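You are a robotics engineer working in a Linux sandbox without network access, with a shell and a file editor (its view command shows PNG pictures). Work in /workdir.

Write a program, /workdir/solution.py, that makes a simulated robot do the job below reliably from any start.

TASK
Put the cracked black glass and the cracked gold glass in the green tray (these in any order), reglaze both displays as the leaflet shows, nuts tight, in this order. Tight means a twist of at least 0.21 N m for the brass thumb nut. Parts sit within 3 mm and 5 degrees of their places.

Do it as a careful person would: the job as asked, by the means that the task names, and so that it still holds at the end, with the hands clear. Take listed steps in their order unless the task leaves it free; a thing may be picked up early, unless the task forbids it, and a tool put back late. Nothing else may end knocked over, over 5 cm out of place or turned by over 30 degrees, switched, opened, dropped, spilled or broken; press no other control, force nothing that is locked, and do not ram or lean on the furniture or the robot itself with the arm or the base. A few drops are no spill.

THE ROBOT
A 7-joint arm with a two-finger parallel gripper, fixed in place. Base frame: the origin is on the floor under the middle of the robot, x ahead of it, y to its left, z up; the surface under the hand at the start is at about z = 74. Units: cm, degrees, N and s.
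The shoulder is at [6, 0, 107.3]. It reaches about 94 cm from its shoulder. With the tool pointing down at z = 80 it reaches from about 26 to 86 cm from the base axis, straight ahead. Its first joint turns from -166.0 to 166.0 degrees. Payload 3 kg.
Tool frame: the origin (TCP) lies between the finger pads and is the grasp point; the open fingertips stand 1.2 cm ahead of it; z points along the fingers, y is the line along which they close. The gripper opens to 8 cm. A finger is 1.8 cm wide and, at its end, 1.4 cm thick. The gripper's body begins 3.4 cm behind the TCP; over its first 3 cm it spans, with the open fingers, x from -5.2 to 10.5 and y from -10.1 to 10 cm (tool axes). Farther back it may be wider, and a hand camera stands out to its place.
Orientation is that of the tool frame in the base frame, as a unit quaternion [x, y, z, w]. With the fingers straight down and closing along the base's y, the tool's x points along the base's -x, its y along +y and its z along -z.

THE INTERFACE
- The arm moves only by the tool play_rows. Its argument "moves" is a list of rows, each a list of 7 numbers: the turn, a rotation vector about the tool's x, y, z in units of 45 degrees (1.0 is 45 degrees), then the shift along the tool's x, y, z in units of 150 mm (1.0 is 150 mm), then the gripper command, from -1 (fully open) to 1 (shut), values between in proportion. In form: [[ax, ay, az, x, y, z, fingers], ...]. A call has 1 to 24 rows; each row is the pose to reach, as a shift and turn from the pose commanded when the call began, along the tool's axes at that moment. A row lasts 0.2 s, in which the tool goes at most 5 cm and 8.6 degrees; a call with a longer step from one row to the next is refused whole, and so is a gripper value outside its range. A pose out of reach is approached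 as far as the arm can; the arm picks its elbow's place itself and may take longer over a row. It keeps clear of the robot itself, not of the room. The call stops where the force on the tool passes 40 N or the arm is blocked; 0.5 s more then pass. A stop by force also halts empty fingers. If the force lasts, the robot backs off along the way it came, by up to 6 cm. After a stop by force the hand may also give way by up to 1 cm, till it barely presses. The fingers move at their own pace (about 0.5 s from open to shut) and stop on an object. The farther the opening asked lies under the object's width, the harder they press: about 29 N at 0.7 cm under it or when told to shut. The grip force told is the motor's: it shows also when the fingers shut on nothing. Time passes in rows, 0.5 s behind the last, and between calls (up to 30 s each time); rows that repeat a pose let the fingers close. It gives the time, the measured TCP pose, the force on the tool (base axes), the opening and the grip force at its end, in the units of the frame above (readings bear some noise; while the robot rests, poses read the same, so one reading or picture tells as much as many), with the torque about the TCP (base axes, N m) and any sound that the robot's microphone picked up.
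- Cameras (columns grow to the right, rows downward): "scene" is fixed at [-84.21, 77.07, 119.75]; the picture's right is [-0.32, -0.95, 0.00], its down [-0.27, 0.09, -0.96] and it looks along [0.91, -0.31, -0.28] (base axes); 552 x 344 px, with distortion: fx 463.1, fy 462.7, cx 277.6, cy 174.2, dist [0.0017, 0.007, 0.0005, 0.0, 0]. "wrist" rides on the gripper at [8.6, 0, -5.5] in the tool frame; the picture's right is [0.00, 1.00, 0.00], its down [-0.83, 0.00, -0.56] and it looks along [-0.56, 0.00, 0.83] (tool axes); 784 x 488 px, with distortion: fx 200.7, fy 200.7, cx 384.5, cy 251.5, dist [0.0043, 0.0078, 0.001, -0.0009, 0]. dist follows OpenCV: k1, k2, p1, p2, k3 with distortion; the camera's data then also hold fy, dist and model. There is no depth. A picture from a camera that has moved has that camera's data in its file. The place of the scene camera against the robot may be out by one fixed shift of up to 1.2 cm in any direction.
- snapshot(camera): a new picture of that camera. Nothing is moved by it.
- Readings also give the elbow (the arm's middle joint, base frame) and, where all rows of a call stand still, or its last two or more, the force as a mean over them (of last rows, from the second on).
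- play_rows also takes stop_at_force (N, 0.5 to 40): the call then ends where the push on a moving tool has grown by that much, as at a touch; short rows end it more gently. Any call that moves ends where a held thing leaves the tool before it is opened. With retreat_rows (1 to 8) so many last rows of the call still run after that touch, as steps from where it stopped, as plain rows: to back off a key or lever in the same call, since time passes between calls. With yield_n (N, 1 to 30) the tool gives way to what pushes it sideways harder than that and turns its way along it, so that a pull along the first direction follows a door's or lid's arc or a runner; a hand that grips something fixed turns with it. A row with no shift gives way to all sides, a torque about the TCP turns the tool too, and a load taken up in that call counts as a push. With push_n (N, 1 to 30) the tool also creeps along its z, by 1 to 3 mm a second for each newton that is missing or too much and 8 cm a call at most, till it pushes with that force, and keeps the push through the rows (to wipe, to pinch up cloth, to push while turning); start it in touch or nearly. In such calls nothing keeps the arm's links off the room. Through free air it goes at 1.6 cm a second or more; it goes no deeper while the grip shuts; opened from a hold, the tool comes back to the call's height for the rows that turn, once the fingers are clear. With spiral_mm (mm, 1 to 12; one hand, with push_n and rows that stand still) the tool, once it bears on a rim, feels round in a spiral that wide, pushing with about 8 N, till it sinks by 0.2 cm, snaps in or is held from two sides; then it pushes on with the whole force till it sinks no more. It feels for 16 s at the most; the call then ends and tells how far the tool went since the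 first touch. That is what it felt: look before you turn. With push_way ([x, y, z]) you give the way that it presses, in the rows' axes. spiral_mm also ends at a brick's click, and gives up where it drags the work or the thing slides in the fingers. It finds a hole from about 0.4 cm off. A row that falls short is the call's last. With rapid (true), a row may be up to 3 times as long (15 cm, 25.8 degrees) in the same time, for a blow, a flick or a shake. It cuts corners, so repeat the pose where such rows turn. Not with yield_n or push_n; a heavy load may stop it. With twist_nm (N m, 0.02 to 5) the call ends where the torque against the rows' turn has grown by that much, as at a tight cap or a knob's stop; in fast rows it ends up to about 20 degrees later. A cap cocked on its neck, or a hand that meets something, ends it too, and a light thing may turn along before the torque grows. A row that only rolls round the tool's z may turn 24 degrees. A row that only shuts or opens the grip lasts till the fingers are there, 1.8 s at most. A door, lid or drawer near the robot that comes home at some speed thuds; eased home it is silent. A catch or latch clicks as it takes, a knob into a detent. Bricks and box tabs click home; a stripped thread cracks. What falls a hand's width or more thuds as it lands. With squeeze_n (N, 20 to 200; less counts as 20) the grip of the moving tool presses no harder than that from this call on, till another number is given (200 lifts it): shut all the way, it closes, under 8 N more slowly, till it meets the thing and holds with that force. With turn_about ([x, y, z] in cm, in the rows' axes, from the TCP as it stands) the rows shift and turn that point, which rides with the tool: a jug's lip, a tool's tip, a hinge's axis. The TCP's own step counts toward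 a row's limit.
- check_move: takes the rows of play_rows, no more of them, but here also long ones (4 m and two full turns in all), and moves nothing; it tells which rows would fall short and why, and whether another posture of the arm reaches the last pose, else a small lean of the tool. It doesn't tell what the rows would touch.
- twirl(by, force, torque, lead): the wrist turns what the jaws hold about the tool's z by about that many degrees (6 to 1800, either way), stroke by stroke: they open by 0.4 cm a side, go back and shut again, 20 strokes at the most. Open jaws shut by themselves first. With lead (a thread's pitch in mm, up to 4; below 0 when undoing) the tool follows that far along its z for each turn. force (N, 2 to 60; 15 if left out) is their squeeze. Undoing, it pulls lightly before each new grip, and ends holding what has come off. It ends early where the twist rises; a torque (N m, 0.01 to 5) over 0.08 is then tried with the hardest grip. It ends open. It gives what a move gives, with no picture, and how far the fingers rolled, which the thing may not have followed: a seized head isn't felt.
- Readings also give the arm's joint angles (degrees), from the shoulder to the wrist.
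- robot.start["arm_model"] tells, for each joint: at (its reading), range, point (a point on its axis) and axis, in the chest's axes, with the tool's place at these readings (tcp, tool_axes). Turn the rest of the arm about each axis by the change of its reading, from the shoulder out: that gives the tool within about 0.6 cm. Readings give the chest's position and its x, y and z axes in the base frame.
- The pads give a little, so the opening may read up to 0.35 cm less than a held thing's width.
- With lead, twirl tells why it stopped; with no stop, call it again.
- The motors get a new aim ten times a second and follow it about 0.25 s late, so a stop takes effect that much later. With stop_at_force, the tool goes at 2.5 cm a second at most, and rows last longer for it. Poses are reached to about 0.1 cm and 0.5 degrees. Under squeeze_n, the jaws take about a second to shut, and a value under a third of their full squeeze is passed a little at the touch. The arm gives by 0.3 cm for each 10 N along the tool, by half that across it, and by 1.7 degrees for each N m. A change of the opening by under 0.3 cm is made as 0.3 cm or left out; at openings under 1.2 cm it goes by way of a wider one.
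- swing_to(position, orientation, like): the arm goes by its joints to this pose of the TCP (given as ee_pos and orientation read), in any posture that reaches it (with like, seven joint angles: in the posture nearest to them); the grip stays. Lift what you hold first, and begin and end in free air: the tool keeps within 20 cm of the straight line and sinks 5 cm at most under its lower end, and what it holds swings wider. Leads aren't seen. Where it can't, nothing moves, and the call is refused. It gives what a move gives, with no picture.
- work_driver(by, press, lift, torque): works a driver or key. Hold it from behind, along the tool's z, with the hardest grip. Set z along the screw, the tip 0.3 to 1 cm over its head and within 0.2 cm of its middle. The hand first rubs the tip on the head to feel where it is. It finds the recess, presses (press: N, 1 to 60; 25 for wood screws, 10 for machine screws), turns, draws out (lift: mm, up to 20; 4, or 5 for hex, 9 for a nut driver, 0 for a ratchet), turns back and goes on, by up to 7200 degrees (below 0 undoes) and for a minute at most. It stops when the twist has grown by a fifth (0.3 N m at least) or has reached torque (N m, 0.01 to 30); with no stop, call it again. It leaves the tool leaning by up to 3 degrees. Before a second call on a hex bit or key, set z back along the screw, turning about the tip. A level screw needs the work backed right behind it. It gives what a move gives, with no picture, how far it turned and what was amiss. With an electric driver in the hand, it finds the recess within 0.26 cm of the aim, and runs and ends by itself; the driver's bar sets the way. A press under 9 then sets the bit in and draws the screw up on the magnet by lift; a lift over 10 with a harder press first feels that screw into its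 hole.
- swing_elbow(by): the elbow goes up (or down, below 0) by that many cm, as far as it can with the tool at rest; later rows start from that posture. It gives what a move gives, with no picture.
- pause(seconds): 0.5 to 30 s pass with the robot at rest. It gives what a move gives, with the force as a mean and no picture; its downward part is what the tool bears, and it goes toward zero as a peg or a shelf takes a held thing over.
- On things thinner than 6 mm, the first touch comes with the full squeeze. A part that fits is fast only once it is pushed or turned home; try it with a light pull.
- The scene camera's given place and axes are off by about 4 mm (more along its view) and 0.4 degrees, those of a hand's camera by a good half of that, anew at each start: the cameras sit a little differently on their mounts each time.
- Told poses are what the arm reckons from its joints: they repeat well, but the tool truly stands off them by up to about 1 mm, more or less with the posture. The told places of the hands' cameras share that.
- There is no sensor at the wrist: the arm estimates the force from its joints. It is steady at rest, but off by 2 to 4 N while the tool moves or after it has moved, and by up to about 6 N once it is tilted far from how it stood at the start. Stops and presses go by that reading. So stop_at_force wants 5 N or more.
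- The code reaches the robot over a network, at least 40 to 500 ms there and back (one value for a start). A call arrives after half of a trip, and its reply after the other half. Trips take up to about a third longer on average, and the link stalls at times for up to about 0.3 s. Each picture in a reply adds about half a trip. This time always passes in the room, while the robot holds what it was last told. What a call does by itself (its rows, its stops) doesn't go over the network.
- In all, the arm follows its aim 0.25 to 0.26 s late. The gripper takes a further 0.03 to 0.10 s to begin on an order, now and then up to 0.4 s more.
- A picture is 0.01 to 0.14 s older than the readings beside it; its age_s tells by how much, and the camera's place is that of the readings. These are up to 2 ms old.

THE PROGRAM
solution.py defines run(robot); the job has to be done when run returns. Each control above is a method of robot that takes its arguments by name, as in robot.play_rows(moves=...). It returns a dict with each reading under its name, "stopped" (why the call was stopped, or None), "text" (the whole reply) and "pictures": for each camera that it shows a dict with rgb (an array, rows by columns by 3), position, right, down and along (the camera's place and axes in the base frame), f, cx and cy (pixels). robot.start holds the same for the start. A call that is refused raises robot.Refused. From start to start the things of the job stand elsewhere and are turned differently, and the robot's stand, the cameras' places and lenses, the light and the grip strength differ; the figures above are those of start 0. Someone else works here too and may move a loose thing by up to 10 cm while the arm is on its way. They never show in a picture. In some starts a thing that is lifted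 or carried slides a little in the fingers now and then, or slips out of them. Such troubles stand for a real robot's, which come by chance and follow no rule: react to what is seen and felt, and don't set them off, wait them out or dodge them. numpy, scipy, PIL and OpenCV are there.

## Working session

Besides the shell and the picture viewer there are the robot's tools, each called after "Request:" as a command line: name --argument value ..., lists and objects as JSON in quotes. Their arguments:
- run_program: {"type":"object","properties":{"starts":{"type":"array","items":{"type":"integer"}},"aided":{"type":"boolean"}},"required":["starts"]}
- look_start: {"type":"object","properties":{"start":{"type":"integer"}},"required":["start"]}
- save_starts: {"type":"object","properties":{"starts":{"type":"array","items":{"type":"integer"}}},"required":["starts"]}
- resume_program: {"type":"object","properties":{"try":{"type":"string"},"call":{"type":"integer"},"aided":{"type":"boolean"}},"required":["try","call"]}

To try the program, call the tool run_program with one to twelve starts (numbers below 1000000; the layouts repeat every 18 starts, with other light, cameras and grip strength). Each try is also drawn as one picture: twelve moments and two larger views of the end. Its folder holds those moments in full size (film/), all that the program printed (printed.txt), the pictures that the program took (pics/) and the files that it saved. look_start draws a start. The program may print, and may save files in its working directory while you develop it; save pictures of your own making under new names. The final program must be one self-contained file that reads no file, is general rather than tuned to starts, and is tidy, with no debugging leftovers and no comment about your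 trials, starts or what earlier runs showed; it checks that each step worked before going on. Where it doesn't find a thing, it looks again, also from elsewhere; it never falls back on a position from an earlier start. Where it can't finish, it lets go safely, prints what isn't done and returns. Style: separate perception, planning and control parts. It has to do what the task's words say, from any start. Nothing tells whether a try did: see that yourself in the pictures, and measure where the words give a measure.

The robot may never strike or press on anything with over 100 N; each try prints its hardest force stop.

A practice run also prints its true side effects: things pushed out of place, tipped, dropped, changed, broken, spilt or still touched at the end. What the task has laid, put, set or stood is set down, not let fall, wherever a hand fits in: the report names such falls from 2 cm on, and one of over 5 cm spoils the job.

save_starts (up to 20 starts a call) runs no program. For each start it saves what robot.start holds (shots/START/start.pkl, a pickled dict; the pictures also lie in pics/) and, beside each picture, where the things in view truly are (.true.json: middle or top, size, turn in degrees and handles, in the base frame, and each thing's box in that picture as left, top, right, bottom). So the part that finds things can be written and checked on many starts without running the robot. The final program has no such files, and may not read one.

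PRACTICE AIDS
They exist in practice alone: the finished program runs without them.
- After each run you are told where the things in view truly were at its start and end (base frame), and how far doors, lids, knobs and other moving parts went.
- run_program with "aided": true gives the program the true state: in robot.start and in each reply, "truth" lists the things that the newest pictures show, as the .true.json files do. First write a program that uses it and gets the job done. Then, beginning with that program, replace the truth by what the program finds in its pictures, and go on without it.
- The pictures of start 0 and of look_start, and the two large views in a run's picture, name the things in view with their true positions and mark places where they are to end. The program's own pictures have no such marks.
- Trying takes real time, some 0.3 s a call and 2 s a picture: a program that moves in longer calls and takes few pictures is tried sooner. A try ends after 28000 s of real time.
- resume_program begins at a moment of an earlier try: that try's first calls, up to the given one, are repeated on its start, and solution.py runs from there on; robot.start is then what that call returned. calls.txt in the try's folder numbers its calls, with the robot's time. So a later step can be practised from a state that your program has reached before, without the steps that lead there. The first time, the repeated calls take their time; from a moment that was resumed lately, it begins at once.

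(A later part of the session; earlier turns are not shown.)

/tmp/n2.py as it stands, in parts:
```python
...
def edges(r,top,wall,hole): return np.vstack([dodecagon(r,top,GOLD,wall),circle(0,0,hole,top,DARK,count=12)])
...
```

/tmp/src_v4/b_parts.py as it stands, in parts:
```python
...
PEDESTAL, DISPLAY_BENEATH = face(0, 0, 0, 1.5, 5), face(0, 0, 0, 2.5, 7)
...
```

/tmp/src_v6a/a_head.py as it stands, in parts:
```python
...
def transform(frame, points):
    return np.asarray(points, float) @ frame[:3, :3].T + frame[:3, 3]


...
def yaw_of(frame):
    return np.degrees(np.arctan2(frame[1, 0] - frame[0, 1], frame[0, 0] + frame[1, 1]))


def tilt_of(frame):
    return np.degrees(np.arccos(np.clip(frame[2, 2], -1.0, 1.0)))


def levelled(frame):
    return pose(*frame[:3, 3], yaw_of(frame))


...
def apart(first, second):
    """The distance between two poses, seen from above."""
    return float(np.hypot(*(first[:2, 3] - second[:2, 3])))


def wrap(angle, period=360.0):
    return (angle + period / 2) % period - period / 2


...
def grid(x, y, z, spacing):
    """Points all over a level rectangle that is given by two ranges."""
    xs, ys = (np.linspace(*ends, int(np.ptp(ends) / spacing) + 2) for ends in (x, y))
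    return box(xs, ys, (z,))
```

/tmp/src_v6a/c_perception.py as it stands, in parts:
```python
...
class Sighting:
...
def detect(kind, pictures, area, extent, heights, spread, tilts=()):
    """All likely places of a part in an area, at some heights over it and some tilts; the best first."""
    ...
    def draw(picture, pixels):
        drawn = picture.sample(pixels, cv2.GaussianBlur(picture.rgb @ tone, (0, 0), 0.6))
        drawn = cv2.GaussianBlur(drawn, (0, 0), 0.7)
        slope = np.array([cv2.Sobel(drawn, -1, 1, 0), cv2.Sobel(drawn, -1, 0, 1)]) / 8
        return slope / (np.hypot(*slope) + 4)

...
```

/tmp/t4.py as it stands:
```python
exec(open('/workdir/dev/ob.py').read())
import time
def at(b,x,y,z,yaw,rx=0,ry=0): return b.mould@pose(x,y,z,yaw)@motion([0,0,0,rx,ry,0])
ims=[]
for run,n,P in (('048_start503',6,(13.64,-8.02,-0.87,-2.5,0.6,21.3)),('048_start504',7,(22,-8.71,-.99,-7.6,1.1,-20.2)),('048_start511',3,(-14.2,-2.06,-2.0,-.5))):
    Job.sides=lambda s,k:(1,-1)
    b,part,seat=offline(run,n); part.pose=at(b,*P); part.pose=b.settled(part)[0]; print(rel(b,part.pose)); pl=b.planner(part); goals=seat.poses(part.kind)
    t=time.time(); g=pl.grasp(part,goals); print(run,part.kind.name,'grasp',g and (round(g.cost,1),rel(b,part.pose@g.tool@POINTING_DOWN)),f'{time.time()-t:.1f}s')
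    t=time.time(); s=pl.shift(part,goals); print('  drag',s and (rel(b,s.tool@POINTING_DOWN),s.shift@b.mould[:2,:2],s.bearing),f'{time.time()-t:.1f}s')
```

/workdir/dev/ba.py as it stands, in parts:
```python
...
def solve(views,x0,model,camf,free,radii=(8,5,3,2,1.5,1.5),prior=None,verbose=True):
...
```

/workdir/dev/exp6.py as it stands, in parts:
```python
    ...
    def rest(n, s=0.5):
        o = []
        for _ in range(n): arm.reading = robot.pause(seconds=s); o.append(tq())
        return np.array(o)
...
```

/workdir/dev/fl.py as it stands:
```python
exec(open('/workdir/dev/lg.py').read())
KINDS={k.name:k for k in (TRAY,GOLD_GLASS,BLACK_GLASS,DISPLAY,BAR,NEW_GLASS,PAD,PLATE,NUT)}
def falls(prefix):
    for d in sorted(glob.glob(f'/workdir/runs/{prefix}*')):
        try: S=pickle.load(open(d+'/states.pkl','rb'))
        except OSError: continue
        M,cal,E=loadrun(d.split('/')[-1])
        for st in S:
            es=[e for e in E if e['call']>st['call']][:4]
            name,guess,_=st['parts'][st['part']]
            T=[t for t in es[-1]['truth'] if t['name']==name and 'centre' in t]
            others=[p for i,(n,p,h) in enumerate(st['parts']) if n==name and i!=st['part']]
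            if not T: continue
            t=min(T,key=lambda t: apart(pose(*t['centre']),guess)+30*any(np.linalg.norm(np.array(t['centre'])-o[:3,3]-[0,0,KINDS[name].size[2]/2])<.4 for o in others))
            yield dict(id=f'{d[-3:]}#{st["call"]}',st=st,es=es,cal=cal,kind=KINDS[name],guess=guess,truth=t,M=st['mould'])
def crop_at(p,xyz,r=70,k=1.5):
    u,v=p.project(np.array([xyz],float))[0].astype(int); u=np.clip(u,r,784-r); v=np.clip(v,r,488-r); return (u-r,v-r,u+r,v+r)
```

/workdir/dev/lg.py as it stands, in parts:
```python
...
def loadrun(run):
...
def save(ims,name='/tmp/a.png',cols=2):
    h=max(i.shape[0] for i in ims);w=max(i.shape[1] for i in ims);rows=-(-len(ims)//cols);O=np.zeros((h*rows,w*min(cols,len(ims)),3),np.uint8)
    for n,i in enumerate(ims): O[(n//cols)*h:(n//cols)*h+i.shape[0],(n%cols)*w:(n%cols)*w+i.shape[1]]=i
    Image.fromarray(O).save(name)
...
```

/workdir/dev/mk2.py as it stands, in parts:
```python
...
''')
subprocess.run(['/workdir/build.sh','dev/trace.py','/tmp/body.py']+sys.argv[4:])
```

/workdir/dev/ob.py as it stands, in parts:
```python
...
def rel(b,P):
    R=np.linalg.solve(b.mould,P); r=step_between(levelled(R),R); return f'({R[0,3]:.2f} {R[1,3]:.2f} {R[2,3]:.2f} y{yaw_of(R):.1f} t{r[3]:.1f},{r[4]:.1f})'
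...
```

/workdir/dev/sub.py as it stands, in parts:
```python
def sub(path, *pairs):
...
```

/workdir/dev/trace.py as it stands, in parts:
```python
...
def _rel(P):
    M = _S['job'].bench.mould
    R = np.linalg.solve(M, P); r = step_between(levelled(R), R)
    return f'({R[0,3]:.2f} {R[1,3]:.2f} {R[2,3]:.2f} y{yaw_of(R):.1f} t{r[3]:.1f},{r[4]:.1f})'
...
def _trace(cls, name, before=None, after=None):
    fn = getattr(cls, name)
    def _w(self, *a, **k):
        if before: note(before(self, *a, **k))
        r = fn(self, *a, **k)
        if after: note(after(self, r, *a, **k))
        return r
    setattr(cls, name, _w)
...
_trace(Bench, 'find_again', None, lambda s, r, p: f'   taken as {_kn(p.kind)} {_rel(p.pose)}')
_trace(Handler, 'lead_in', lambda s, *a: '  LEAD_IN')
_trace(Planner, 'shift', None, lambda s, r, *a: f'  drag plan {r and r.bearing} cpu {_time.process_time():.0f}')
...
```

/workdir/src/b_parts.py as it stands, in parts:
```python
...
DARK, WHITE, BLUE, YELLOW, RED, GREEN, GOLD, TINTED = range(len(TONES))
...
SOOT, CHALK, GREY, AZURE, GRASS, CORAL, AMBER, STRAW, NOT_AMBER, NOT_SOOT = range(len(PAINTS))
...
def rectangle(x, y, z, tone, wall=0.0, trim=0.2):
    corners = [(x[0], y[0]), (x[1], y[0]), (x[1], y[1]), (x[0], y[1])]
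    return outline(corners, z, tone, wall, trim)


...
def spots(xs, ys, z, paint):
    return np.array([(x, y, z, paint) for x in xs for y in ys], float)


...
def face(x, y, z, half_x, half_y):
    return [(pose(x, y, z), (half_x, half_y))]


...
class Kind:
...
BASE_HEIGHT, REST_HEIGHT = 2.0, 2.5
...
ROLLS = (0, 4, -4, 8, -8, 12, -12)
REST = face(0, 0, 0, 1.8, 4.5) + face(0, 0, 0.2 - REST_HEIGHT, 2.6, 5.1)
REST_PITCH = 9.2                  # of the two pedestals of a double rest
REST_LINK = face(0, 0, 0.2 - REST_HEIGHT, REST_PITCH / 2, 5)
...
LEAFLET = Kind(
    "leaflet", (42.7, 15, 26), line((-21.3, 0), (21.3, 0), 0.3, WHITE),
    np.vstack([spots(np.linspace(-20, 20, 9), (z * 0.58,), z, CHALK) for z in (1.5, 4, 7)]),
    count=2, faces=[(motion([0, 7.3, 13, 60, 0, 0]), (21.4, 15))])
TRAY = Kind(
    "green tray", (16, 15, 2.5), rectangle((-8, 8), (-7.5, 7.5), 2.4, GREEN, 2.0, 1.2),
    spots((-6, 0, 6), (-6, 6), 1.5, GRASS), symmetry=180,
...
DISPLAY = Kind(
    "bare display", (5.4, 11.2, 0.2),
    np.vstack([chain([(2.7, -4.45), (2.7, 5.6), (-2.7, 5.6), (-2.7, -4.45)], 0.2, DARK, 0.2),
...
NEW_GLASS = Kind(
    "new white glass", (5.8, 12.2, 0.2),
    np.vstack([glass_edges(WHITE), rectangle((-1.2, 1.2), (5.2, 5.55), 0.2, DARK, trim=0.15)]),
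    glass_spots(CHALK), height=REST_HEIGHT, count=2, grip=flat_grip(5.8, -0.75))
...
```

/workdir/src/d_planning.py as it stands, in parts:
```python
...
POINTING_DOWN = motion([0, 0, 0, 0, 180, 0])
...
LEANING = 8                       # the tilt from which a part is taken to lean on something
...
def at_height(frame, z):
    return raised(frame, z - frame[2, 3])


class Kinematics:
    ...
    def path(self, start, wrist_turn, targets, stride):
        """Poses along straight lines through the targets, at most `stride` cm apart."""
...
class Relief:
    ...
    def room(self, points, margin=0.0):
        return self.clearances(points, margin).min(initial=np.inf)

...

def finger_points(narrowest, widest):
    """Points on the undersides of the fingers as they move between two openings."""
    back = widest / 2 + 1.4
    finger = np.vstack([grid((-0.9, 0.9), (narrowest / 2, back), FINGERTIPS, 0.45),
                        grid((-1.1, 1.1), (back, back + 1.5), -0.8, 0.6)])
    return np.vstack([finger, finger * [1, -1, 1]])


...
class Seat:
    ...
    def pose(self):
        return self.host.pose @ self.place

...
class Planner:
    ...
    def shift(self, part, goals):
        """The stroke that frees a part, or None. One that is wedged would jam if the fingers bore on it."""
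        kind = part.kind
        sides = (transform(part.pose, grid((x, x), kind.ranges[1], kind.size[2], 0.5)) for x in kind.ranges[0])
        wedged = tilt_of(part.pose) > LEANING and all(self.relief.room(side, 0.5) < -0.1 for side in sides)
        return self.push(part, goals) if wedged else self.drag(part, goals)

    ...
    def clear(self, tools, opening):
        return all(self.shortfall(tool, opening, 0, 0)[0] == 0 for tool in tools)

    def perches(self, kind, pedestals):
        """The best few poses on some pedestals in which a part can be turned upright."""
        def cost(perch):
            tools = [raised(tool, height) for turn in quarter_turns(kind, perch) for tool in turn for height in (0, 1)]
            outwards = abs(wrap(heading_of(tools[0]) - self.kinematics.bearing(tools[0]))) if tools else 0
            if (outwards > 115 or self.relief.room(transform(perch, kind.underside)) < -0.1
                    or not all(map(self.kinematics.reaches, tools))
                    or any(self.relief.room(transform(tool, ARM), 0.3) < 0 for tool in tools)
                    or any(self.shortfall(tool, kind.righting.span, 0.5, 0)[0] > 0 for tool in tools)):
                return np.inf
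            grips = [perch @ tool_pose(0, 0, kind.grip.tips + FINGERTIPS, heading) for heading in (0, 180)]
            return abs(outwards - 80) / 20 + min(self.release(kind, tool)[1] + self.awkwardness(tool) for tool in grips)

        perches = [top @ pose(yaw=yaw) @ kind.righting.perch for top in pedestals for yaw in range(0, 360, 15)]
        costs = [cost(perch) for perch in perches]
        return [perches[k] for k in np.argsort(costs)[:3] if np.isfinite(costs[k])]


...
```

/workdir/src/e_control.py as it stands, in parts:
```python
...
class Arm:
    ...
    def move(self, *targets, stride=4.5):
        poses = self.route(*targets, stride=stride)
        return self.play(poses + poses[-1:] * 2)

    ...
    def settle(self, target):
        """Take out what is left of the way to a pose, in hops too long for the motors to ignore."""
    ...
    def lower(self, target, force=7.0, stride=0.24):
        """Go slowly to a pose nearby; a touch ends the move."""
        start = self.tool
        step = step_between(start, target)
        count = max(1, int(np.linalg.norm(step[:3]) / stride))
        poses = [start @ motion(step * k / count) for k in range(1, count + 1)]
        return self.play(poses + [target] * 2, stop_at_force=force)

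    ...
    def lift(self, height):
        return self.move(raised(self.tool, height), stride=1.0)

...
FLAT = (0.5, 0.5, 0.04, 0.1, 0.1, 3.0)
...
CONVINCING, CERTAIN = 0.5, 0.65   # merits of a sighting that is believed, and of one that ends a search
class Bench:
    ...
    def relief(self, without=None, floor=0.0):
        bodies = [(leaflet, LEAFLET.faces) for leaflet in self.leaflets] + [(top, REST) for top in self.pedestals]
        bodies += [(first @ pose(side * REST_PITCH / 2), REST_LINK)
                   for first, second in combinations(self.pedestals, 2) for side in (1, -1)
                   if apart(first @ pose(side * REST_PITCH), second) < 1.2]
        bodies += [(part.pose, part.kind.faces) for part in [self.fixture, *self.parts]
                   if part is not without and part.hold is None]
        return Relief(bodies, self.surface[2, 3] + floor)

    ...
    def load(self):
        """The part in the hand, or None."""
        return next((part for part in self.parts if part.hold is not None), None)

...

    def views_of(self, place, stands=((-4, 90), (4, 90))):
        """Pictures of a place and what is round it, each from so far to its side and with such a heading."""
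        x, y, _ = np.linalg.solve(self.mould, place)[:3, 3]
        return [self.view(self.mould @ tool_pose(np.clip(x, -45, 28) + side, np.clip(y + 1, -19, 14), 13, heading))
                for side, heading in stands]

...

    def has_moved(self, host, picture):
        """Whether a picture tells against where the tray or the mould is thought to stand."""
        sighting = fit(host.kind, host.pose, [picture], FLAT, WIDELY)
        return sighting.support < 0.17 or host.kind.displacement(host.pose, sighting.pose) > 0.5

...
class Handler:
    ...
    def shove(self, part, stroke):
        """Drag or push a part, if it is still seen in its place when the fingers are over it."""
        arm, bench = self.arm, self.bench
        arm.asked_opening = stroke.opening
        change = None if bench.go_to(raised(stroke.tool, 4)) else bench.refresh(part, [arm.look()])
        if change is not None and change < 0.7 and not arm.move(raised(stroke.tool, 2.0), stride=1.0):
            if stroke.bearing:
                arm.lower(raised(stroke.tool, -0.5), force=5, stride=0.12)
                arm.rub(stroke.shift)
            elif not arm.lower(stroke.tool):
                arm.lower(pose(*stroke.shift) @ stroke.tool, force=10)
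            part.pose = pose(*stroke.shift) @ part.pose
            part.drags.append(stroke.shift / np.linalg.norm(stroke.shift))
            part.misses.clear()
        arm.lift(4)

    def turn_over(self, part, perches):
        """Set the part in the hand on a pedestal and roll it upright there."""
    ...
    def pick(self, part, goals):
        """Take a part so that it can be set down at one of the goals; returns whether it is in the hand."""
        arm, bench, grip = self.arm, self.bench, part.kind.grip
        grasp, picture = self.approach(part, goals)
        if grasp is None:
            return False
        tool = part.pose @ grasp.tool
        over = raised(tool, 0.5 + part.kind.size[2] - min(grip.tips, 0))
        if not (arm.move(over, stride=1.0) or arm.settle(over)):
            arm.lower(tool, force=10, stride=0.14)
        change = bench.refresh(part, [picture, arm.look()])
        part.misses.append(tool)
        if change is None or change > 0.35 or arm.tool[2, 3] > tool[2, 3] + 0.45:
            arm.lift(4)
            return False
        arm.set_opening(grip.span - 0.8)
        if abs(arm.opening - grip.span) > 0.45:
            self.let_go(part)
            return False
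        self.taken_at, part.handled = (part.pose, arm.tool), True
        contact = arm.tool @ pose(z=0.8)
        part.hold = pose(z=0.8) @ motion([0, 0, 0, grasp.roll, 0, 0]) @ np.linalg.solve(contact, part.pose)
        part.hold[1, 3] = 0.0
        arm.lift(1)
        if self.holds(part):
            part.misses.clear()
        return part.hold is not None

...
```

```bash
cd /workdir && cut -c1-190 runs/054_start504/trace.txt
```

```text
start
  LOOK_FOR new white glass #1
   found (21.96 -8.73 -0.91 y-7.5 t0.2,-17.3) m0.76 NEW_GLASS TRUTH (21.82 -8.73 -0.83 y-7.9) tilt 17
   taken as NEW_GLASS (21.96 -8.73 -0.91 y-7.5 t0.2,-17.3)
  locate bonding mould
  #15 locate       (-0.03 -0.01 -0.06 y0.0 t-0.0,0.1) m0.69 moved 0.07/0.1 err[ 0.06 -0.06]
   same
  drag plan False cpu 10
  SHOVE #15 (20.96 -16.27 -0.25 y82.5 t0.0,-0.0) by [0.67 5.06]
  #18 refresh      (22.02 -8.60 -0.91 y-7.3 t-0.4,-16.8) m0.50 moved 0.15/0.8 err[ 0.23 -0.04]
  put_back holding=False
  LOOK_FOR new white glass #22
   found (22.58 -4.23 -0.98 y-7.2 t1.1,-19.5) m0.79 NEW_GLASS TRUTH (22.45 -4.28 -0.83 y-6.9) tilt 17
   taken as NEW_GLASS (22.58 -4.23 -0.72 y-7.2 t1.1,-19.5)
new white glass at (22.58 -4.23 -0.72 y-7.2 t1.1,-19.5) t=718.3 #32
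  #35 refresh      (22.62 -4.27 -0.99 y-7.2 t1.0,-17.1) m0.82 moved 0.62/2.4 err[ 0.13 -0.11]
  grasp h90 [ 0.07  2.   -0.56] lean 8 open 7.2
  #37 STOP settle<pick<transfer: in row 2: the force on the tool passed its limit at 51 N (the  F=[-1.2, 0.8, 4.8] w=7.2
  #38 refresh      (22.63 -4.13 -0.97 y-7.1 t0.9,-17.6) m0.49 moved 0.18/0.5 err[ 0.23 -0.33]
  put_back holding=False
  LOOK_FOR new white glass #39
   found (22.30 -4.08 -0.91 y-7.1 t0.5,-18.0) m0.81 NEW_GLASS TRUTH (22.24 -4.06 -0.73 y-6.9) tilt 17
   taken as NEW_GLASS (22.30 -4.08 -0.90 y-7.1 t0.5,-18.0)
  locate bonding mould
  #53 locate       (-0.06 -0.02 -0.09 y0.0 t-0.1,-0.0) m0.63 moved 0.11/0.1 err[ 0.03 -0.04]
   same
  #56 refresh      (22.36 -4.12 -0.96 y-6.9 t0.8,-17.3) m0.80 moved 0.09/0.8 err[ 0.05 -0.12]
  grasp h90 [ 0.11  2.   -0.41] lean 10 open 7.2
  #58 STOP settle<pick<transfer: in row 2: the force on the tool passed its limit at 48 N (the  F=[1.6, 0.1, 3.7] w=7.16
  #59 refresh      (22.33 -4.11 -0.87 y-6.9 t1.3,-19.3) m0.45 moved 0.03/2.1 err[ 0.03 -0.5 ]
  put_back holding=False
  LOOK_FOR new white glass #60
   found (22.07 -3.85 -0.95 y-6.4 t0.7,-17.9) m0.80 NEW_GLASS TRUTH (21.88 -3.85 -0.83 y-5.9) tilt 17
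   taken as NEW_GLASS (22.07 -3.85 -0.91 y-6.4 t0.7,-17.9)
  locate bonding mould
  #74 locate       (-0.01 -0.02 -0.07 y0.0 t-0.0,0.1) m0.68 moved 0.07/0.1 err[ 0.07 -0.08]
   same
  #77 refresh      (22.14 -3.88 -1.00 y-6.2 t0.9,-17.0) m0.82 moved 0.11/0.9 err[ 0.16 -0.2 ]
  grasp h90 [ 0.08  2.   -0.49] lean 8 open 7.2
  #79 STOP settle<pick<transfer: in row 2: the force on the tool passed its limit at 50 N (the  F=[-0.4, 0.8, 3.1] w=7.2
  #80 refresh      (22.12 -3.73 -0.91 y-6.2 t0.6,-17.7) m0.46 moved 0.15/0.8 err[ 0.25 -0.28]
  put_back holding=False
  LOOK_FOR new white glass #81
   found (21.86 -3.70 -0.87 y-6.0 t0.3,-17.8) m0.77 NEW_GLASS TRUTH (21.74 -3.71 -0.83 y-5.9) tilt 17
   taken as NEW_GLASS (21.86 -3.70 -0.87 y-6.0 t0.3,-17.8)
  locate bonding mould
  #95 locate       (-0.01 0.01 -0.04 y0.0 t-0.0,0.0) m0.71 moved 0.04/0.0 err[ 0.09 -0.07]
   same
  drag plan True cpu 38
  SHOVE #95 (21.80 -3.70 0.52 y0.1 t-0.0,-0.0) by [ 0.63 -1.92]
  #98 refresh      (21.84 -3.75 -0.89 y-5.9 t0.2,-16.7) m0.69 moved 0.05/1.2 err[ 0.05 -0.1 ]
  #100 STOP lower<_lower<shove: in row 15: the force on the tool changed by as much as was ask F=[-0.3, 0.5, 1.5] w=2.18
  put_back holding=False
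  LOOK_FOR new white glass #102
   found (22.71 -4.44 -0.89 y-4.6 t0.2,-18.3) m0.80 NEW_GLASS TRUTH (22.59 -4.42 -0.73 y-3.9) tilt 17
   taken as NEW_GLASS (22.71 -4.44 -0.87 y-4.6 t0.2,-18.3)
  #115 refresh      (22.81 -4.50 -0.95 y-4.2 t0.8,-17.4) m0.81 moved 0.15/1.2 err[ 0.09 -0.22]
  grasp h90 [ 0.12  2.   -0.4 ] lean 10 open 7.2
  #117 STOP settle<pick<transfer: in row 2: the force on the tool passed its limit at 48 N (the  F=[-2.8, -0.8, 7.2] w=7.28
  #118 refresh      (22.85 -4.43 -1.04 y-3.9 t1.9,-17.7) m0.47 moved 0.21/1.2 err[ 0.28 -0.39]
  put_back holding=False
  put_back holding=False
real 232s cpu 45s pictures 49
```

```bash
cd /workdir && cat > /tmp/t7.py <<'E'
exec(open('/workdir/dev/ob.py').read())
M,cal,E=loadrun('054_start504'); MV=pickle.load(open('/workdir/runs/054_start504/moves.pkl','rb'))
class b: mould=M
for w,n,a,t,e,r in MV:
    if 34<=n<=40: print(w,n,rel(b,t@POINTING_DOWN),rel(b,e@POINTING_DOWN),r and r[:80])
ims=[]
for e in E:
    if e['call'] in (35,38):
        p=pic(e,cal); f=e['fits'][-1][2]; ims.append(draw(p,[(transform(f,NEW_GLASS.edges[:,:3]),(255,0,0))],(130,100,650,488),2,1,.8))
        print([(t['name'],rel(b,pose(*t['centre'],t['yaw']))) for t in e['truth'] if 'rest' in t['name'] or 'nut' in t['name']])
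save(ims)
E
python3 /tmp/t7.py; grep -n -A3 "^ *3[5-8]\b" runs/054_start504/calls.txt | head -5 | cut -c1-200
```

```text
travel 34 (22.84 -2.26 4.24 y82.8 t-11.5,-1.1) (22.88 -2.29 4.22 y82.6 t-11.5,-1.0) None
pick 36 (22.90 -2.29 1.17 y82.9 t-9.1,-1.0) (22.95 -2.22 2.29 y83.3 t-7.3,-1.4) None
settle 37 (22.90 -2.29 1.17 y82.9 t-9.1,-1.0) (22.95 -2.10 2.24 y83.5 t-6.9,-1.3) stopped in row 2: the force on the tool passed its limit at 51 N (the readings a
lift 39 (22.95 -2.10 6.24 y83.5 t-6.9,-1.3) (22.91 -2.14 6.22 y83.4 t-7.5,-1.3) None
travel 40 (18.63 -3.13 13.00 y90.0 t-0.0,-0.0) (18.50 -3.15 12.91 y89.5 t-0.7,-0.1) None
[('brass thumb nut', '(36.09 0.49 -1.33 y-148.9 t0.0,-0.0)'), ('brass thumb nut', '(39.37 -13.50 -1.33 y65.1 t0.0,0.0)'), ('new glass rest', '(22.03 -6.82 -0.83 y-6.9 t0.0,0.0)')]
[('brass thumb nut', '(36.09 0.49 -1.33 y-148.9 t0.0,-0.0)'), ('brass thumb nut', '(39.37 -13.50 -1.33 y65.1 t0.0,0.0)'), ('new glass rest', '(21.89 -6.68 -0.83 y-6.9 t0.0,0.0)')]
35:35 70.7 s play_rows
36:36 72.4 s play_rows
37:37 74.2 s play_rows
38:38 75.9 s play_rows
39-39 79.0 s play_rows
```

View /tmp/a.png

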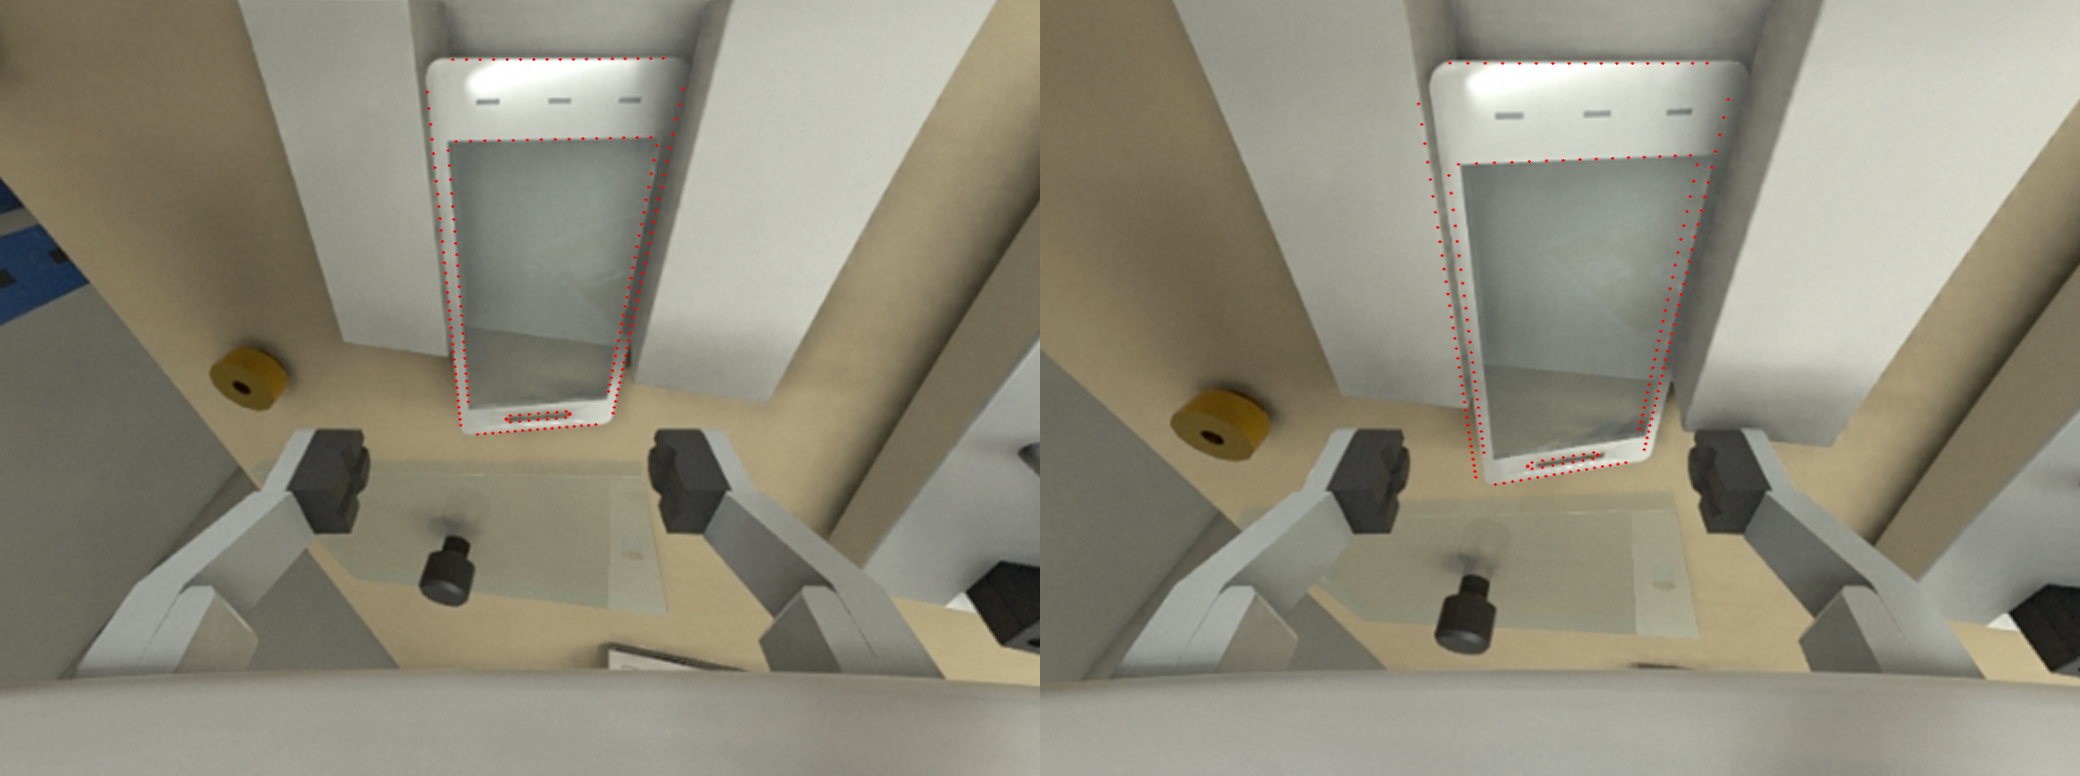

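```bash
cd /workdir && cat > /tmp/t8.py <<'E'
exec(open('/workdir/dev/ob.py').read())
import os
def K(tone): return Kind("pedestal",(3.6,9,REST_HEIGHT),rectangle((-1.8,1.8),(-4.5,4.5),REST_HEIGHT,tone,REST_HEIGHT-.2,0.3),spots((-1,1),(-3,0,3),REST_HEIGHT,GREY),symmetry=180)
def K0(tone): return Kind("pedestal",(3.6,9,REST_HEIGHT),rectangle((-1.8,1.8),(-4.5,4.5),REST_HEIGHT,tone,0,0.3),spots((-1,1),(-3,0,3),REST_HEIGHT,GREY),symmetry=180)
KS=[K(WHITE),K0(WHITE),K0(BLUE)]; ims=[]
for d in sorted(glob.glob('/workdir/runs/047*'))+sorted(glob.glob('/workdir/runs/048*'))[:6]+['/workdir/runs/054_start504']:
    run=os.path.basename(d); M,cal,E=loadrun(run); rest='display rest' if run[:3]!='054' else 'new glass rest'
    es=[e for e in E if 'views_of' in e['label'] and any(t['name']==rest for t in e['truth'])]
    if not es: continue
    class b: mould=M
    def near(e): t=next(t for t in e['truth'] if t['name']==rest); return apart(e['tool'],pose(*t['centre']))
    es=[e for e in es if run[:3]=='054' or all(np.hypot(*(np.array(t['centre'][:2])-M[:2,3]))<6 for t in e['truth'] if t['name']=='bare display')]
    if not es: continue
    i=E.index(min(es,key=near)); es=[e for e in E[i-1:i+2] if 'views_of' in e['label']][:2]
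    t=next(t for t in E[i]['truth'] if t['name']==rest); R=pose(*t['centre'][:2],M[2,3]-2,t['yaw']); P=[pic(e,cal) for e in es]; s=f'{run} d{near(E[i]):.0f}'
    for k in KS:
        s+=' |'
        for side in (1,-1):
            T=R@pose(side*4.6); S=detect(k,P,T@pose(1,-1),(3,3),(0,),FLAT)
            s+=f' m{S[0].merit:.2f} e{apart(S[0].pose,T):.2f}' if S else ' none'
    print(s,flush=True); ims.append(draw(P[0],[],None,1)[::2,::2])
save(ims,cols=5)
E
python3 /tmp/t8.py
```

```text
047_start402 d21 | m0.27 e0.68 m0.33 e0.43 | m0.88 e0.56 m0.64 e0.45 | none m0.06 e3.42
047_start403 d22 | m0.66 e0.07 m0.07 e1.69 | m0.99 e0.06 m0.17 e1.09 | m0.40 e2.18 m0.08 e3.63
047_start405 d23 | m0.29 e0.41 none | m0.98 e0.03 none | none none
047_start407 d18 | m0.53 e3.76 m0.43 e0.11 | m0.94 e0.11 m1.00 e0.04 | m0.62 e0.11 m0.91 e0.05
047_start408 d14 | m0.43 e0.38 m0.47 e0.19 | m1.00 e0.12 m1.00 e0.16 | m0.22 e4.73 m0.50 e0.18
047_start410 d21 | m0.67 e0.10 m0.20 e4.47 | m0.99 e0.06 m1.00 e0.11 | m0.51 e2.02 m0.25 e0.40
048_start500 d16 | m0.51 e0.10 m0.55 e0.08 | m1.00 e0.06 m1.00 e0.11 | m0.31 e4.11 m0.54 e0.10
048_start501 d8 | m0.56 e0.04 m0.87 e0.05 | m0.63 e0.03 m1.00 e0.06 | m0.34 e0.15 m0.39 e0.34
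048_start502 d1 | m0.51 e0.10 m0.60 e0.07 | m0.67 e0.06 m1.00 e0.05 | m0.34 e3.94 m0.59 e0.10
048_start504 d20 | m0.63 e0.17 m0.59 e0.22 | m1.00 e0.18 m1.00 e0.24 | m0.33 e0.13 m0.62 e0.23
048_start505 d4 | m0.68 e0.02 m0.60 e4.52 | m1.00 e0.01 m0.54 e1.28 | m0.47 e0.43 m0.35 e0.96
054_start504 d1 | m0.82 e0.14 m0.81 e0.13 | m0.86 e0.13 m0.97 e0.14 | m0.27 e0.88 m0.55 e0.14
```

View /tmp/a.png

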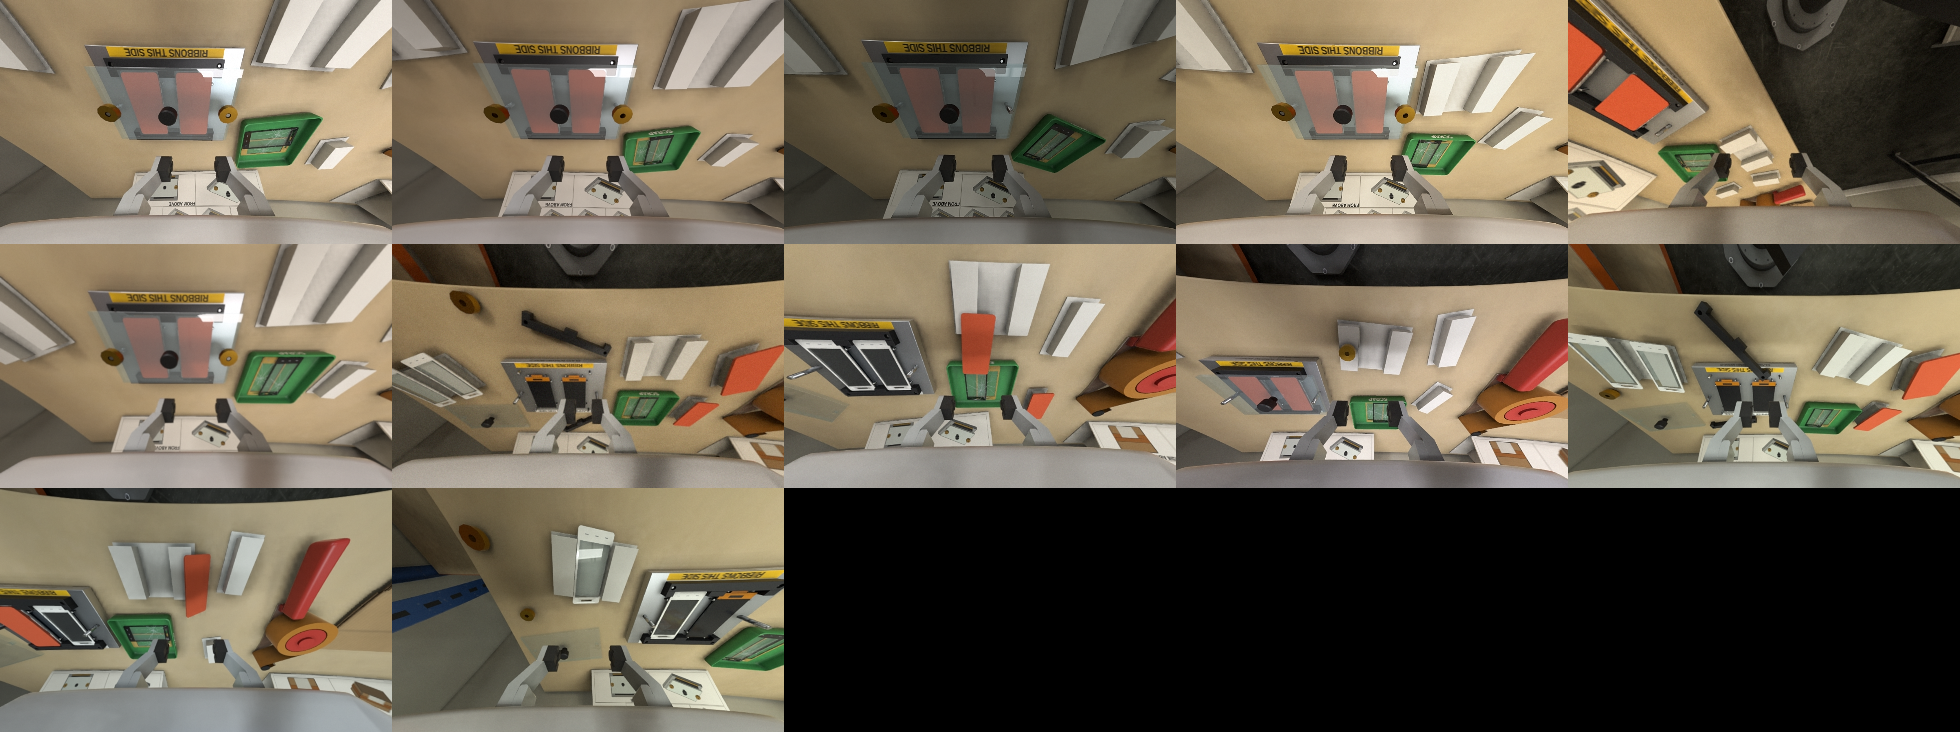

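```bash
cd /workdir && grep -n "REST\b" src/*.py && cat > /tmp/e.py <<'E'
exec(open('/workdir/dev/sub.py').read())
sub('src/b_parts.py',("REST = face(0, 0, 0, 1.8, 4.5) + face(0, 0, 0.2 - REST_HEIGHT, 2.6, 5.1)\n",""),
('''TRAY = Kind(
''','''PEDESTAL = Kind(
    "top of a pedestal", (3.6, 9, 0), rectangle((-1.8, 1.8), (-4.5, 4.5), 0, WHITE, trim=0.3),
    spots((-1, 1), (-3, 0, 3), 0, GREY), symmetry=180,
    faces=face(0, 0, 0, 1.8, 4.5) + face(0, 0, 0.2 - REST_HEIGHT, 2.6, 5.1))
TRAY = Kind(
'''))
sub('src/e_control.py',
('''        bodies = [(leaflet, LEAFLET.faces) for leaflet in self.leaflets] + [(top, REST) for top in self.pedestals]
''','''        bodies = [(leaflet, LEAFLET.faces) for leaflet in self.leaflets]
        bodies += [(top, PEDESTAL.faces) for top in self.pedestals]
'''),
('''    def has_moved(self, host, picture):
''','''    def review_pedestals(self, near):
        """Measure anew the bare pedestals round a pose; they stand loose on the bench."""
        close = [k for k, top in enumerate(self.pedestals) if apart(top, near) < 12]
        pictures = self.views_of(near) if close else []
        for k in close:
            sightings = detect(PEDESTAL, pictures, self.pedestals[k], (3, 3), (0,), FLAT)
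            if sightings and sightings[0].merit > CERTAIN:
                self.pedestals[k] = at_height(levelled(sightings[0].pose), self.pedestals[k][2, 3])

    def has_moved(self, host, picture):
'''),
('''            part.misses.clear()
        arm.lift(4)
''','''            part.misses.clear()
        arm.lift(4)
        bench.review_pedestals(part.pose)
'''),
("        if not (arm.move(over, stride=1.0) or arm.settle(over)):\n            arm.lower(tool, force=10","        if not (arm.lower(over, force=10, stride=0.4) or arm.settle(over)):\n            arm.lower(tool, force=10"))
sub('dev/trace.py',("_trace(Handler, 'lead_in'","_trace(Bench, 'review_pedestals', None, lambda s, r, n: '  pedestals ' + ' '.join(_rel(t) for t in s.pedestals if apart(t, n) < 12))\n_trace(Handler, 'lead_in'"))
E
python3 /tmp/e.py; YAW=-5 OLD=1 python3 dev/mk2.py 048_start504 7 1 /tmp/lim.py
```

```text
src/b_parts.py:146:REST = face(0, 0, 0, 1.8, 4.5) + face(0, 0, 0.2 - REST_HEIGHT, 2.6, 5.1)
src/c_perception.py:59:                           cv2.INTER_NEAREST).reshape(pixels.shape[:-1]) > 0
src/c_perception.py:288:        seen = cv2.erode(picture.sample(pixels, picture.clear, cv2.INTER_NEAREST), np.ones((3, 3)))
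src/e_control.py:167:        bodies = [(leaflet, LEAFLET.faces) for leaflet in self.leaflets] + [(top, REST) for top in self.pedestals]
1917 solution.py
['tray', 'glass', 'glass', 'pad', 'pad', 'glass', 'display', 'bar', 'bar', 'nut', 'nut', 'plate', 'glass', 'display'] 6 2
```

Request:
resume_program --try "048_start504" --call 365 --aided true

```text
start 504: the program ran to its end; ended at 852 s after 95 calls; force stops 1, the hardest at 40 N; side effects: none; picture: runs/055_start504/film.png
truly, at the start (base frame, cm): cracked black glass middle [14.1, 47.9, 76.8], turned -59.0 degrees; scrap top [30.2, 59.8, 74.4], turned 132.0 degrees; cracked gold glass middle [18.8, 40.0, 76.8], turned -59.0 degrees; bare display middle [12.8, 47.1, 76.6], turned -59.0 degrees; new white glass middle [45.7, 15.6, 76.6], turned -53.0 degrees; orange press pad middle [6.9, 56.6, 76.7], turned -20.0 degrees; black guide bar middle [54.4, 40.1, 74.7], turned -30.0 degrees; bare display middle [17.5, 39.2, 76.6], turned -59.0 degrees; new white glass middle [51.3, 8.3, 76.6], turned -53.0 degrees; orange press pad middle [18.6, 67.9, 76.7], turned -56.0 degrees; black guide bar middle [28.2, 21.6, 74.7], turned -55.0 degrees; clear press plate middle [69.1, 22.5, 75.7], turned -36.0 degrees; brass thumb nut middle [65.1, 8.4, 74.7], turned 166.0 degrees; brass thumb nut middle [57.5, -3.8, 74.7], turned 20.0 degrees; new glass rest middle [48.5, 12.0, 75.2], turned -53.0 degrees; bonding mould middle [39.2, 33.7, 76.8], turned -45.0 degrees
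truly, at the end (base frame, cm): cracked black glass middle [31.2, 58.7, 74.7], turned -47.0 degrees; scrap top [30.2, 59.8, 74.4], turned 132.0 degrees; cracked gold glass middle [29.2, 60.9, 74.5], turned -48.0 degrees; bare display middle [36.2, 36.7, 76.7], turned -45.0 degrees; new white glass middle [42.2, 30.8, 76.9], turned -44.0 degrees; orange press pad middle [6.9, 56.6, 76.7], turned -20.0 degrees; black guide bar middle [43.7, 38.3, 76.7], turned -45.0 degrees; bare display middle [42.2, 30.7, 76.7], turned -45.0 degrees; new white glass middle [51.4, 11.8, 75.2], turned -45.0 degrees; orange press pad middle [18.6, 67.9, 76.7], turned -56.0 degrees; black guide bar middle [34.7, 29.1, 76.7], turned 135.0 degrees; clear press plate middle [69.1, 22.5, 75.7], turned -36.0 degrees; brass thumb nut middle [65.1, 8.4, 74.7], turned 166.0 degrees; brass thumb nut middle [57.5, -3.8, 74.7], turned 20.0 degrees; bonding mould middle [39.2, 33.7, 76.8], turned -45.0 degrees; new glass rest middle [51.4, 11.9, 75.2], turned -45.0 degrees
Stopped: too many. Not done: lay the new glasses; lay the press pads; set the press plate over the studs; put the nuts on the studs; tighten the nuts.
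```

```bash
cd /workdir && cut -c1-190 runs/055_start504/trace.txt
```

```text
start
  LOOK_FOR new white glass #1
   found (22.01 -8.74 -1.03 y-7.5 t1.2,-20.4) m0.77 NEW_GLASS TRUTH (21.82 -8.73 -0.83 y-7.9) tilt 17
   taken as NEW_GLASS (22.01 -8.74 -0.69 y-7.5 t1.2,-20.4)
  locate bonding mould
  #15 locate       (-0.01 -0.03 -0.06 y0.0 t-0.1,0.1) m0.70 moved 0.06/0.1 err[ 0.06 -0.09]
   same
  drag plan True cpu 8
  SHOVE #15 (21.94 -8.73 0.70 y0.1 t-0.0,-0.0) by [0.72 4.96]
  #18 refresh      (22.62 -8.88 -0.70 y-7.4 t0.7,-16.5) m0.57 moved 0.69/3.9 err[ 0.46 -0.67]
  #21 STOP rub<shove<make_ready: in row 13: the force on the tool passed its limit at 40 N (the F=[1.3, -0.6, 0.7] w=2.18
  pedestals (26.44 -9.34 0.50 y-7.5 t0.0,-0.0) (19.52 -6.79 0.50 y0.4 t0.0,0.0)
  put_back holding=False
  LOOK_FOR new white glass #26
   found (24.13 -6.78 -0.94 y0.5 t0.5,-17.7) m0.72 NEW_GLASS TRUTH (24.01 -6.82 -0.83 y0.1) tilt 17
   taken as NEW_GLASS (24.13 -6.78 -0.87 y0.5 t0.5,-17.7)
  drag plan None cpu 14
new white glass at (24.13 -6.78 -0.87 y0.5 t0.5,-17.7) t=723.4 #36
  grasp NONE
  put_back holding=False
  LOOK_FOR new white glass #36
   found (24.10 -6.80 -0.87 y0.3 t-0.2,-17.0) m0.75 NEW_GLASS TRUTH (24.01 -6.82 -0.83 y0.1) tilt 17
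   taken as NEW_GLASS (24.10 -6.80 -0.87 y0.3 t-0.2,-17.0)
  locate bonding mould
  #50 locate       (-0.02 -0.00 -0.04 y0.0 t-0.0,0.0) m0.70 moved 0.05/0.1 err[ 0.07 -0.06]
   same
  drag plan None cpu 21
  grasp NONE
  put_back holding=False
  LOOK_FOR new white glass #50
   found (24.13 -6.81 -0.94 y0.4 t0.2,-17.8) m0.76 NEW_GLASS TRUTH (24.01 -6.82 -0.83 y0.1) tilt 17
   taken as NEW_GLASS (24.13 -6.81 -0.89 y0.4 t0.2,-17.8)
  locate bonding mould
  #64 locate       (-0.01 -0.01 -0.04 y0.0 t-0.0,0.1) m0.70 moved 0.04/0.1 err[ 0.08 -0.08]
   same
  drag plan None cpu 28
  grasp NONE
  put_back holding=False
  LOOK_FOR new white glass #64
   found (24.12 -6.79 -0.93 y0.5 t0.2,-17.3) m0.71 NEW_GLASS TRUTH (24.01 -6.82 -0.83 y0.1) tilt 17
   taken as NEW_GLASS (24.12 -6.79 -0.92 y0.5 t0.2,-17.3)
  locate bonding mould
  #78 locate       (-0.03 -0.03 -0.05 y0.0 t-0.1,0.0) m0.69 moved 0.07/0.1 err[ 0.05 -0.07]
   same
  drag plan None cpu 34
  grasp NONE
  put_back holding=False
  LOOK_FOR new white glass #78
   found (24.11 -6.80 -0.91 y0.4 t0.2,-17.5) m0.72 NEW_GLASS TRUTH (24.01 -6.82 -0.83 y0.1) tilt 17
   taken as NEW_GLASS (24.11 -6.80 -0.91 y0.4 t0.2,-17.5)
  locate bonding mould
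  #92 locate       (-0.03 -0.03 -0.04 y0.0 t-0.0,0.1) m0.68 moved 0.06/0.1 err[ 0.05 -0.08]
   same
  drag plan None cpu 40
  grasp NONE
  put_back holding=False
  put_back holding=False
real 181s cpu 41s pictures 44
```

```bash
cd /workdir && cat > /tmp/e.py <<'E'
exec(open('/workdir/dev/sub.py').read())
sub('src/d_planning.py',
('''        kind = part.kind
        sides = (transform(part.pose, grid((x, x), kind.ranges[1], kind.size[2], 0.5)) for x in kind.ranges[0])
        wedged = tilt_of(part.pose) > LEANING and all(self.relief.room(side, 0.5) < -0.1 for side in sides)
''','''        across, along = part.kind.ranges
        sides = (transform(levelled(part.pose), grid((x, x), along, 0.5, 0.5)) for x in across)
        wedged = tilt_of(part.pose) > LEANING and all(self.relief.room(side, 0.5) < 0 for side in sides)
'''),
('''def finger_points(narrowest, widest):
''','''def joined(first, second):
    """Whether two pedestals belong to one rest."""
    return any(apart(first @ pose(side * REST_PITCH), second) < 1.2 for side in (1, -1))


def finger_points(narrowest, widest):
'''))
sub('src/e_control.py',
(('''        bodies += [(first @ pose(side * REST_PITCH / 2), REST_LINK)''','''        bodies += [(part.pose, part.kind.faces)'''),
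'''        bodies += [(pose(*(first + second)[:3, 3] / 2, yaw_of(first)), REST_LINK)
                   for first, second in combinations(self.pedestals, 2) if joined(first, second)]
'''),
(('''    def review_pedestals(self, near):''','''    def has_moved(self, host, picture):'''),
'''    def review_rest(self, near):
        """Measure anew a rest by a pose, on the bare pedestal that shows best; rests stand loose."""
        close = [top for top in self.pedestals if apart(top, near) < 10]
        pictures = self.views_of(near) if close else []
        found = [(sighting, top) for top in close for sighting in detect(PEDESTAL, pictures, top, (3, 3), (0,), FLAT)]
        sighting, top = max(found, key=lambda pair: pair[0].merit, default=(None, None))
        if sighting and sighting.merit > CERTAIN:
            seen = np.linalg.solve(top, sighting.pose)
            change = top @ pose(*seen[:2, 3], yaw=wrap(yaw_of(seen), 180)) @ np.linalg.inv(top)
            self.pedestals = [change @ each if each is top or joined(top, each) else each for each in self.pedestals]

'''),
("bench.review_pedestals(part.pose)","bench.review_rest(part.pose)"))
sub('dev/trace.py',("'review_pedestals'","'review_rest'"))
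E
python3 /tmp/e.py; python3 /tmp/t4.py; YAW=-5 OLD=1 python3 dev/mk2.py 048_start504 7 1 /tmp/lim.py
```

```text
(13.64 -8.02 -0.68 y-2.5 t0.6,21.3)
048_start503 new white glass grasp None 0.6s
  drag None 4.3s
(22.00 -8.71 -0.71 y-7.6 t1.1,-20.2)
048_start504 new white glass grasp None 0.5s
  drag ('(21.02 -16.25 -0.15 y82.4 t-0.0,-0.0)', array([0.67, 5.06]), False) 3.2s
(-14.20 -2.06 -2.00 y-0.5 t0.0,0.0)
048_start511 bare display grasp None 0.5s
  drag ('(-14.23 -5.56 -0.60 y15.0 t-0.0,-0.0)', array([-0.05, -7.  ]), True) 6.9s
1923 solution.py
['tray', 'glass', 'glass', 'pad', 'pad', 'glass', 'display', 'bar', 'bar', 'nut', 'nut', 'plate', 'glass', 'display'] 6 2
```

Request:
resume_program --try "048_start504" --call 365 --aided true

```text
start 504: the program ran to its end; ended at 887 s after 122 calls; force stops 0; side effects: none; picture: runs/056_start504/film.png
truly, at the start (base frame, cm): cracked black glass middle [14.1, 47.9, 76.8], turned -59.0 degrees; scrap top [30.2, 59.8, 74.4], turned 132.0 degrees; cracked gold glass middle [18.8, 40.0, 76.8], turned -59.0 degrees; bare display middle [12.8, 47.1, 76.6], turned -59.0 degrees; new white glass middle [45.7, 15.6, 76.6], turned -53.0 degrees; orange press pad middle [6.9, 56.6, 76.7], turned -20.0 degrees; black guide bar middle [54.4, 40.1, 74.7], turned -30.0 degrees; bare display middle [17.5, 39.2, 76.6], turned -59.0 degrees; new white glass middle [51.3, 8.3, 76.6], turned -53.0 degrees; orange press pad middle [18.6, 67.9, 76.7], turned -56.0 degrees; black guide bar middle [28.2, 21.6, 74.7], turned -55.0 degrees; clear press plate middle [69.1, 22.5, 75.7], turned -36.0 degrees; brass thumb nut middle [65.1, 8.4, 74.7], turned 166.0 degrees; brass thumb nut middle [57.5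, -3.8, 74.7], turned 20.0 degrees; new glass rest middle [48.5, 12.0, 75.2], turned -53.0 degrees; bonding mould middle [39.2, 33.7, 76.8], turned -45.0 degrees
truly, at the end (base frame, cm): cracked black glass middle [31.2, 58.7, 74.7], turned -47.0 degrees; scrap top [30.2, 59.8, 74.4], turned 132.0 degrees; cracked gold glass middle [29.2, 60.9, 74.5], turned -48.0 degrees; bare display middle [36.2, 36.7, 76.7], turned -45.0 degrees; new white glass middle [42.2, 30.8, 76.9], turned -44.0 degrees; orange press pad middle [6.9, 56.6, 76.7], turned -20.0 degrees; black guide bar middle [43.7, 38.3, 76.7], turned -45.0 degrees; bare display middle [42.2, 30.7, 76.7], turned -45.0 degrees; new white glass middle [36.2, 36.7, 76.9], turned -45.0 degrees; orange press pad middle [18.6, 67.9, 76.7], turned -56.0 degrees; black guide bar middle [34.7, 29.1, 76.7], turned 135.0 degrees; clear press plate middle [69.2, 22.6, 75.7], turned -36.0 degrees; brass thumb nut middle [65.1, 8.4, 74.7], turned 166.0 degrees; brass thumb nut middle [57.5, -3.8, 74.7], turned 20.0 degrees; bonding mould middle [39.2, 33.7, 76.8], turned -45.0 degrees; green tray middle [30.2, 59.8, 75.2], turned 132.0 degrees
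Stopped: enough. Not done: lay the press pads; set the press plate over the studs; put the nuts on the studs; tighten the nuts.
```

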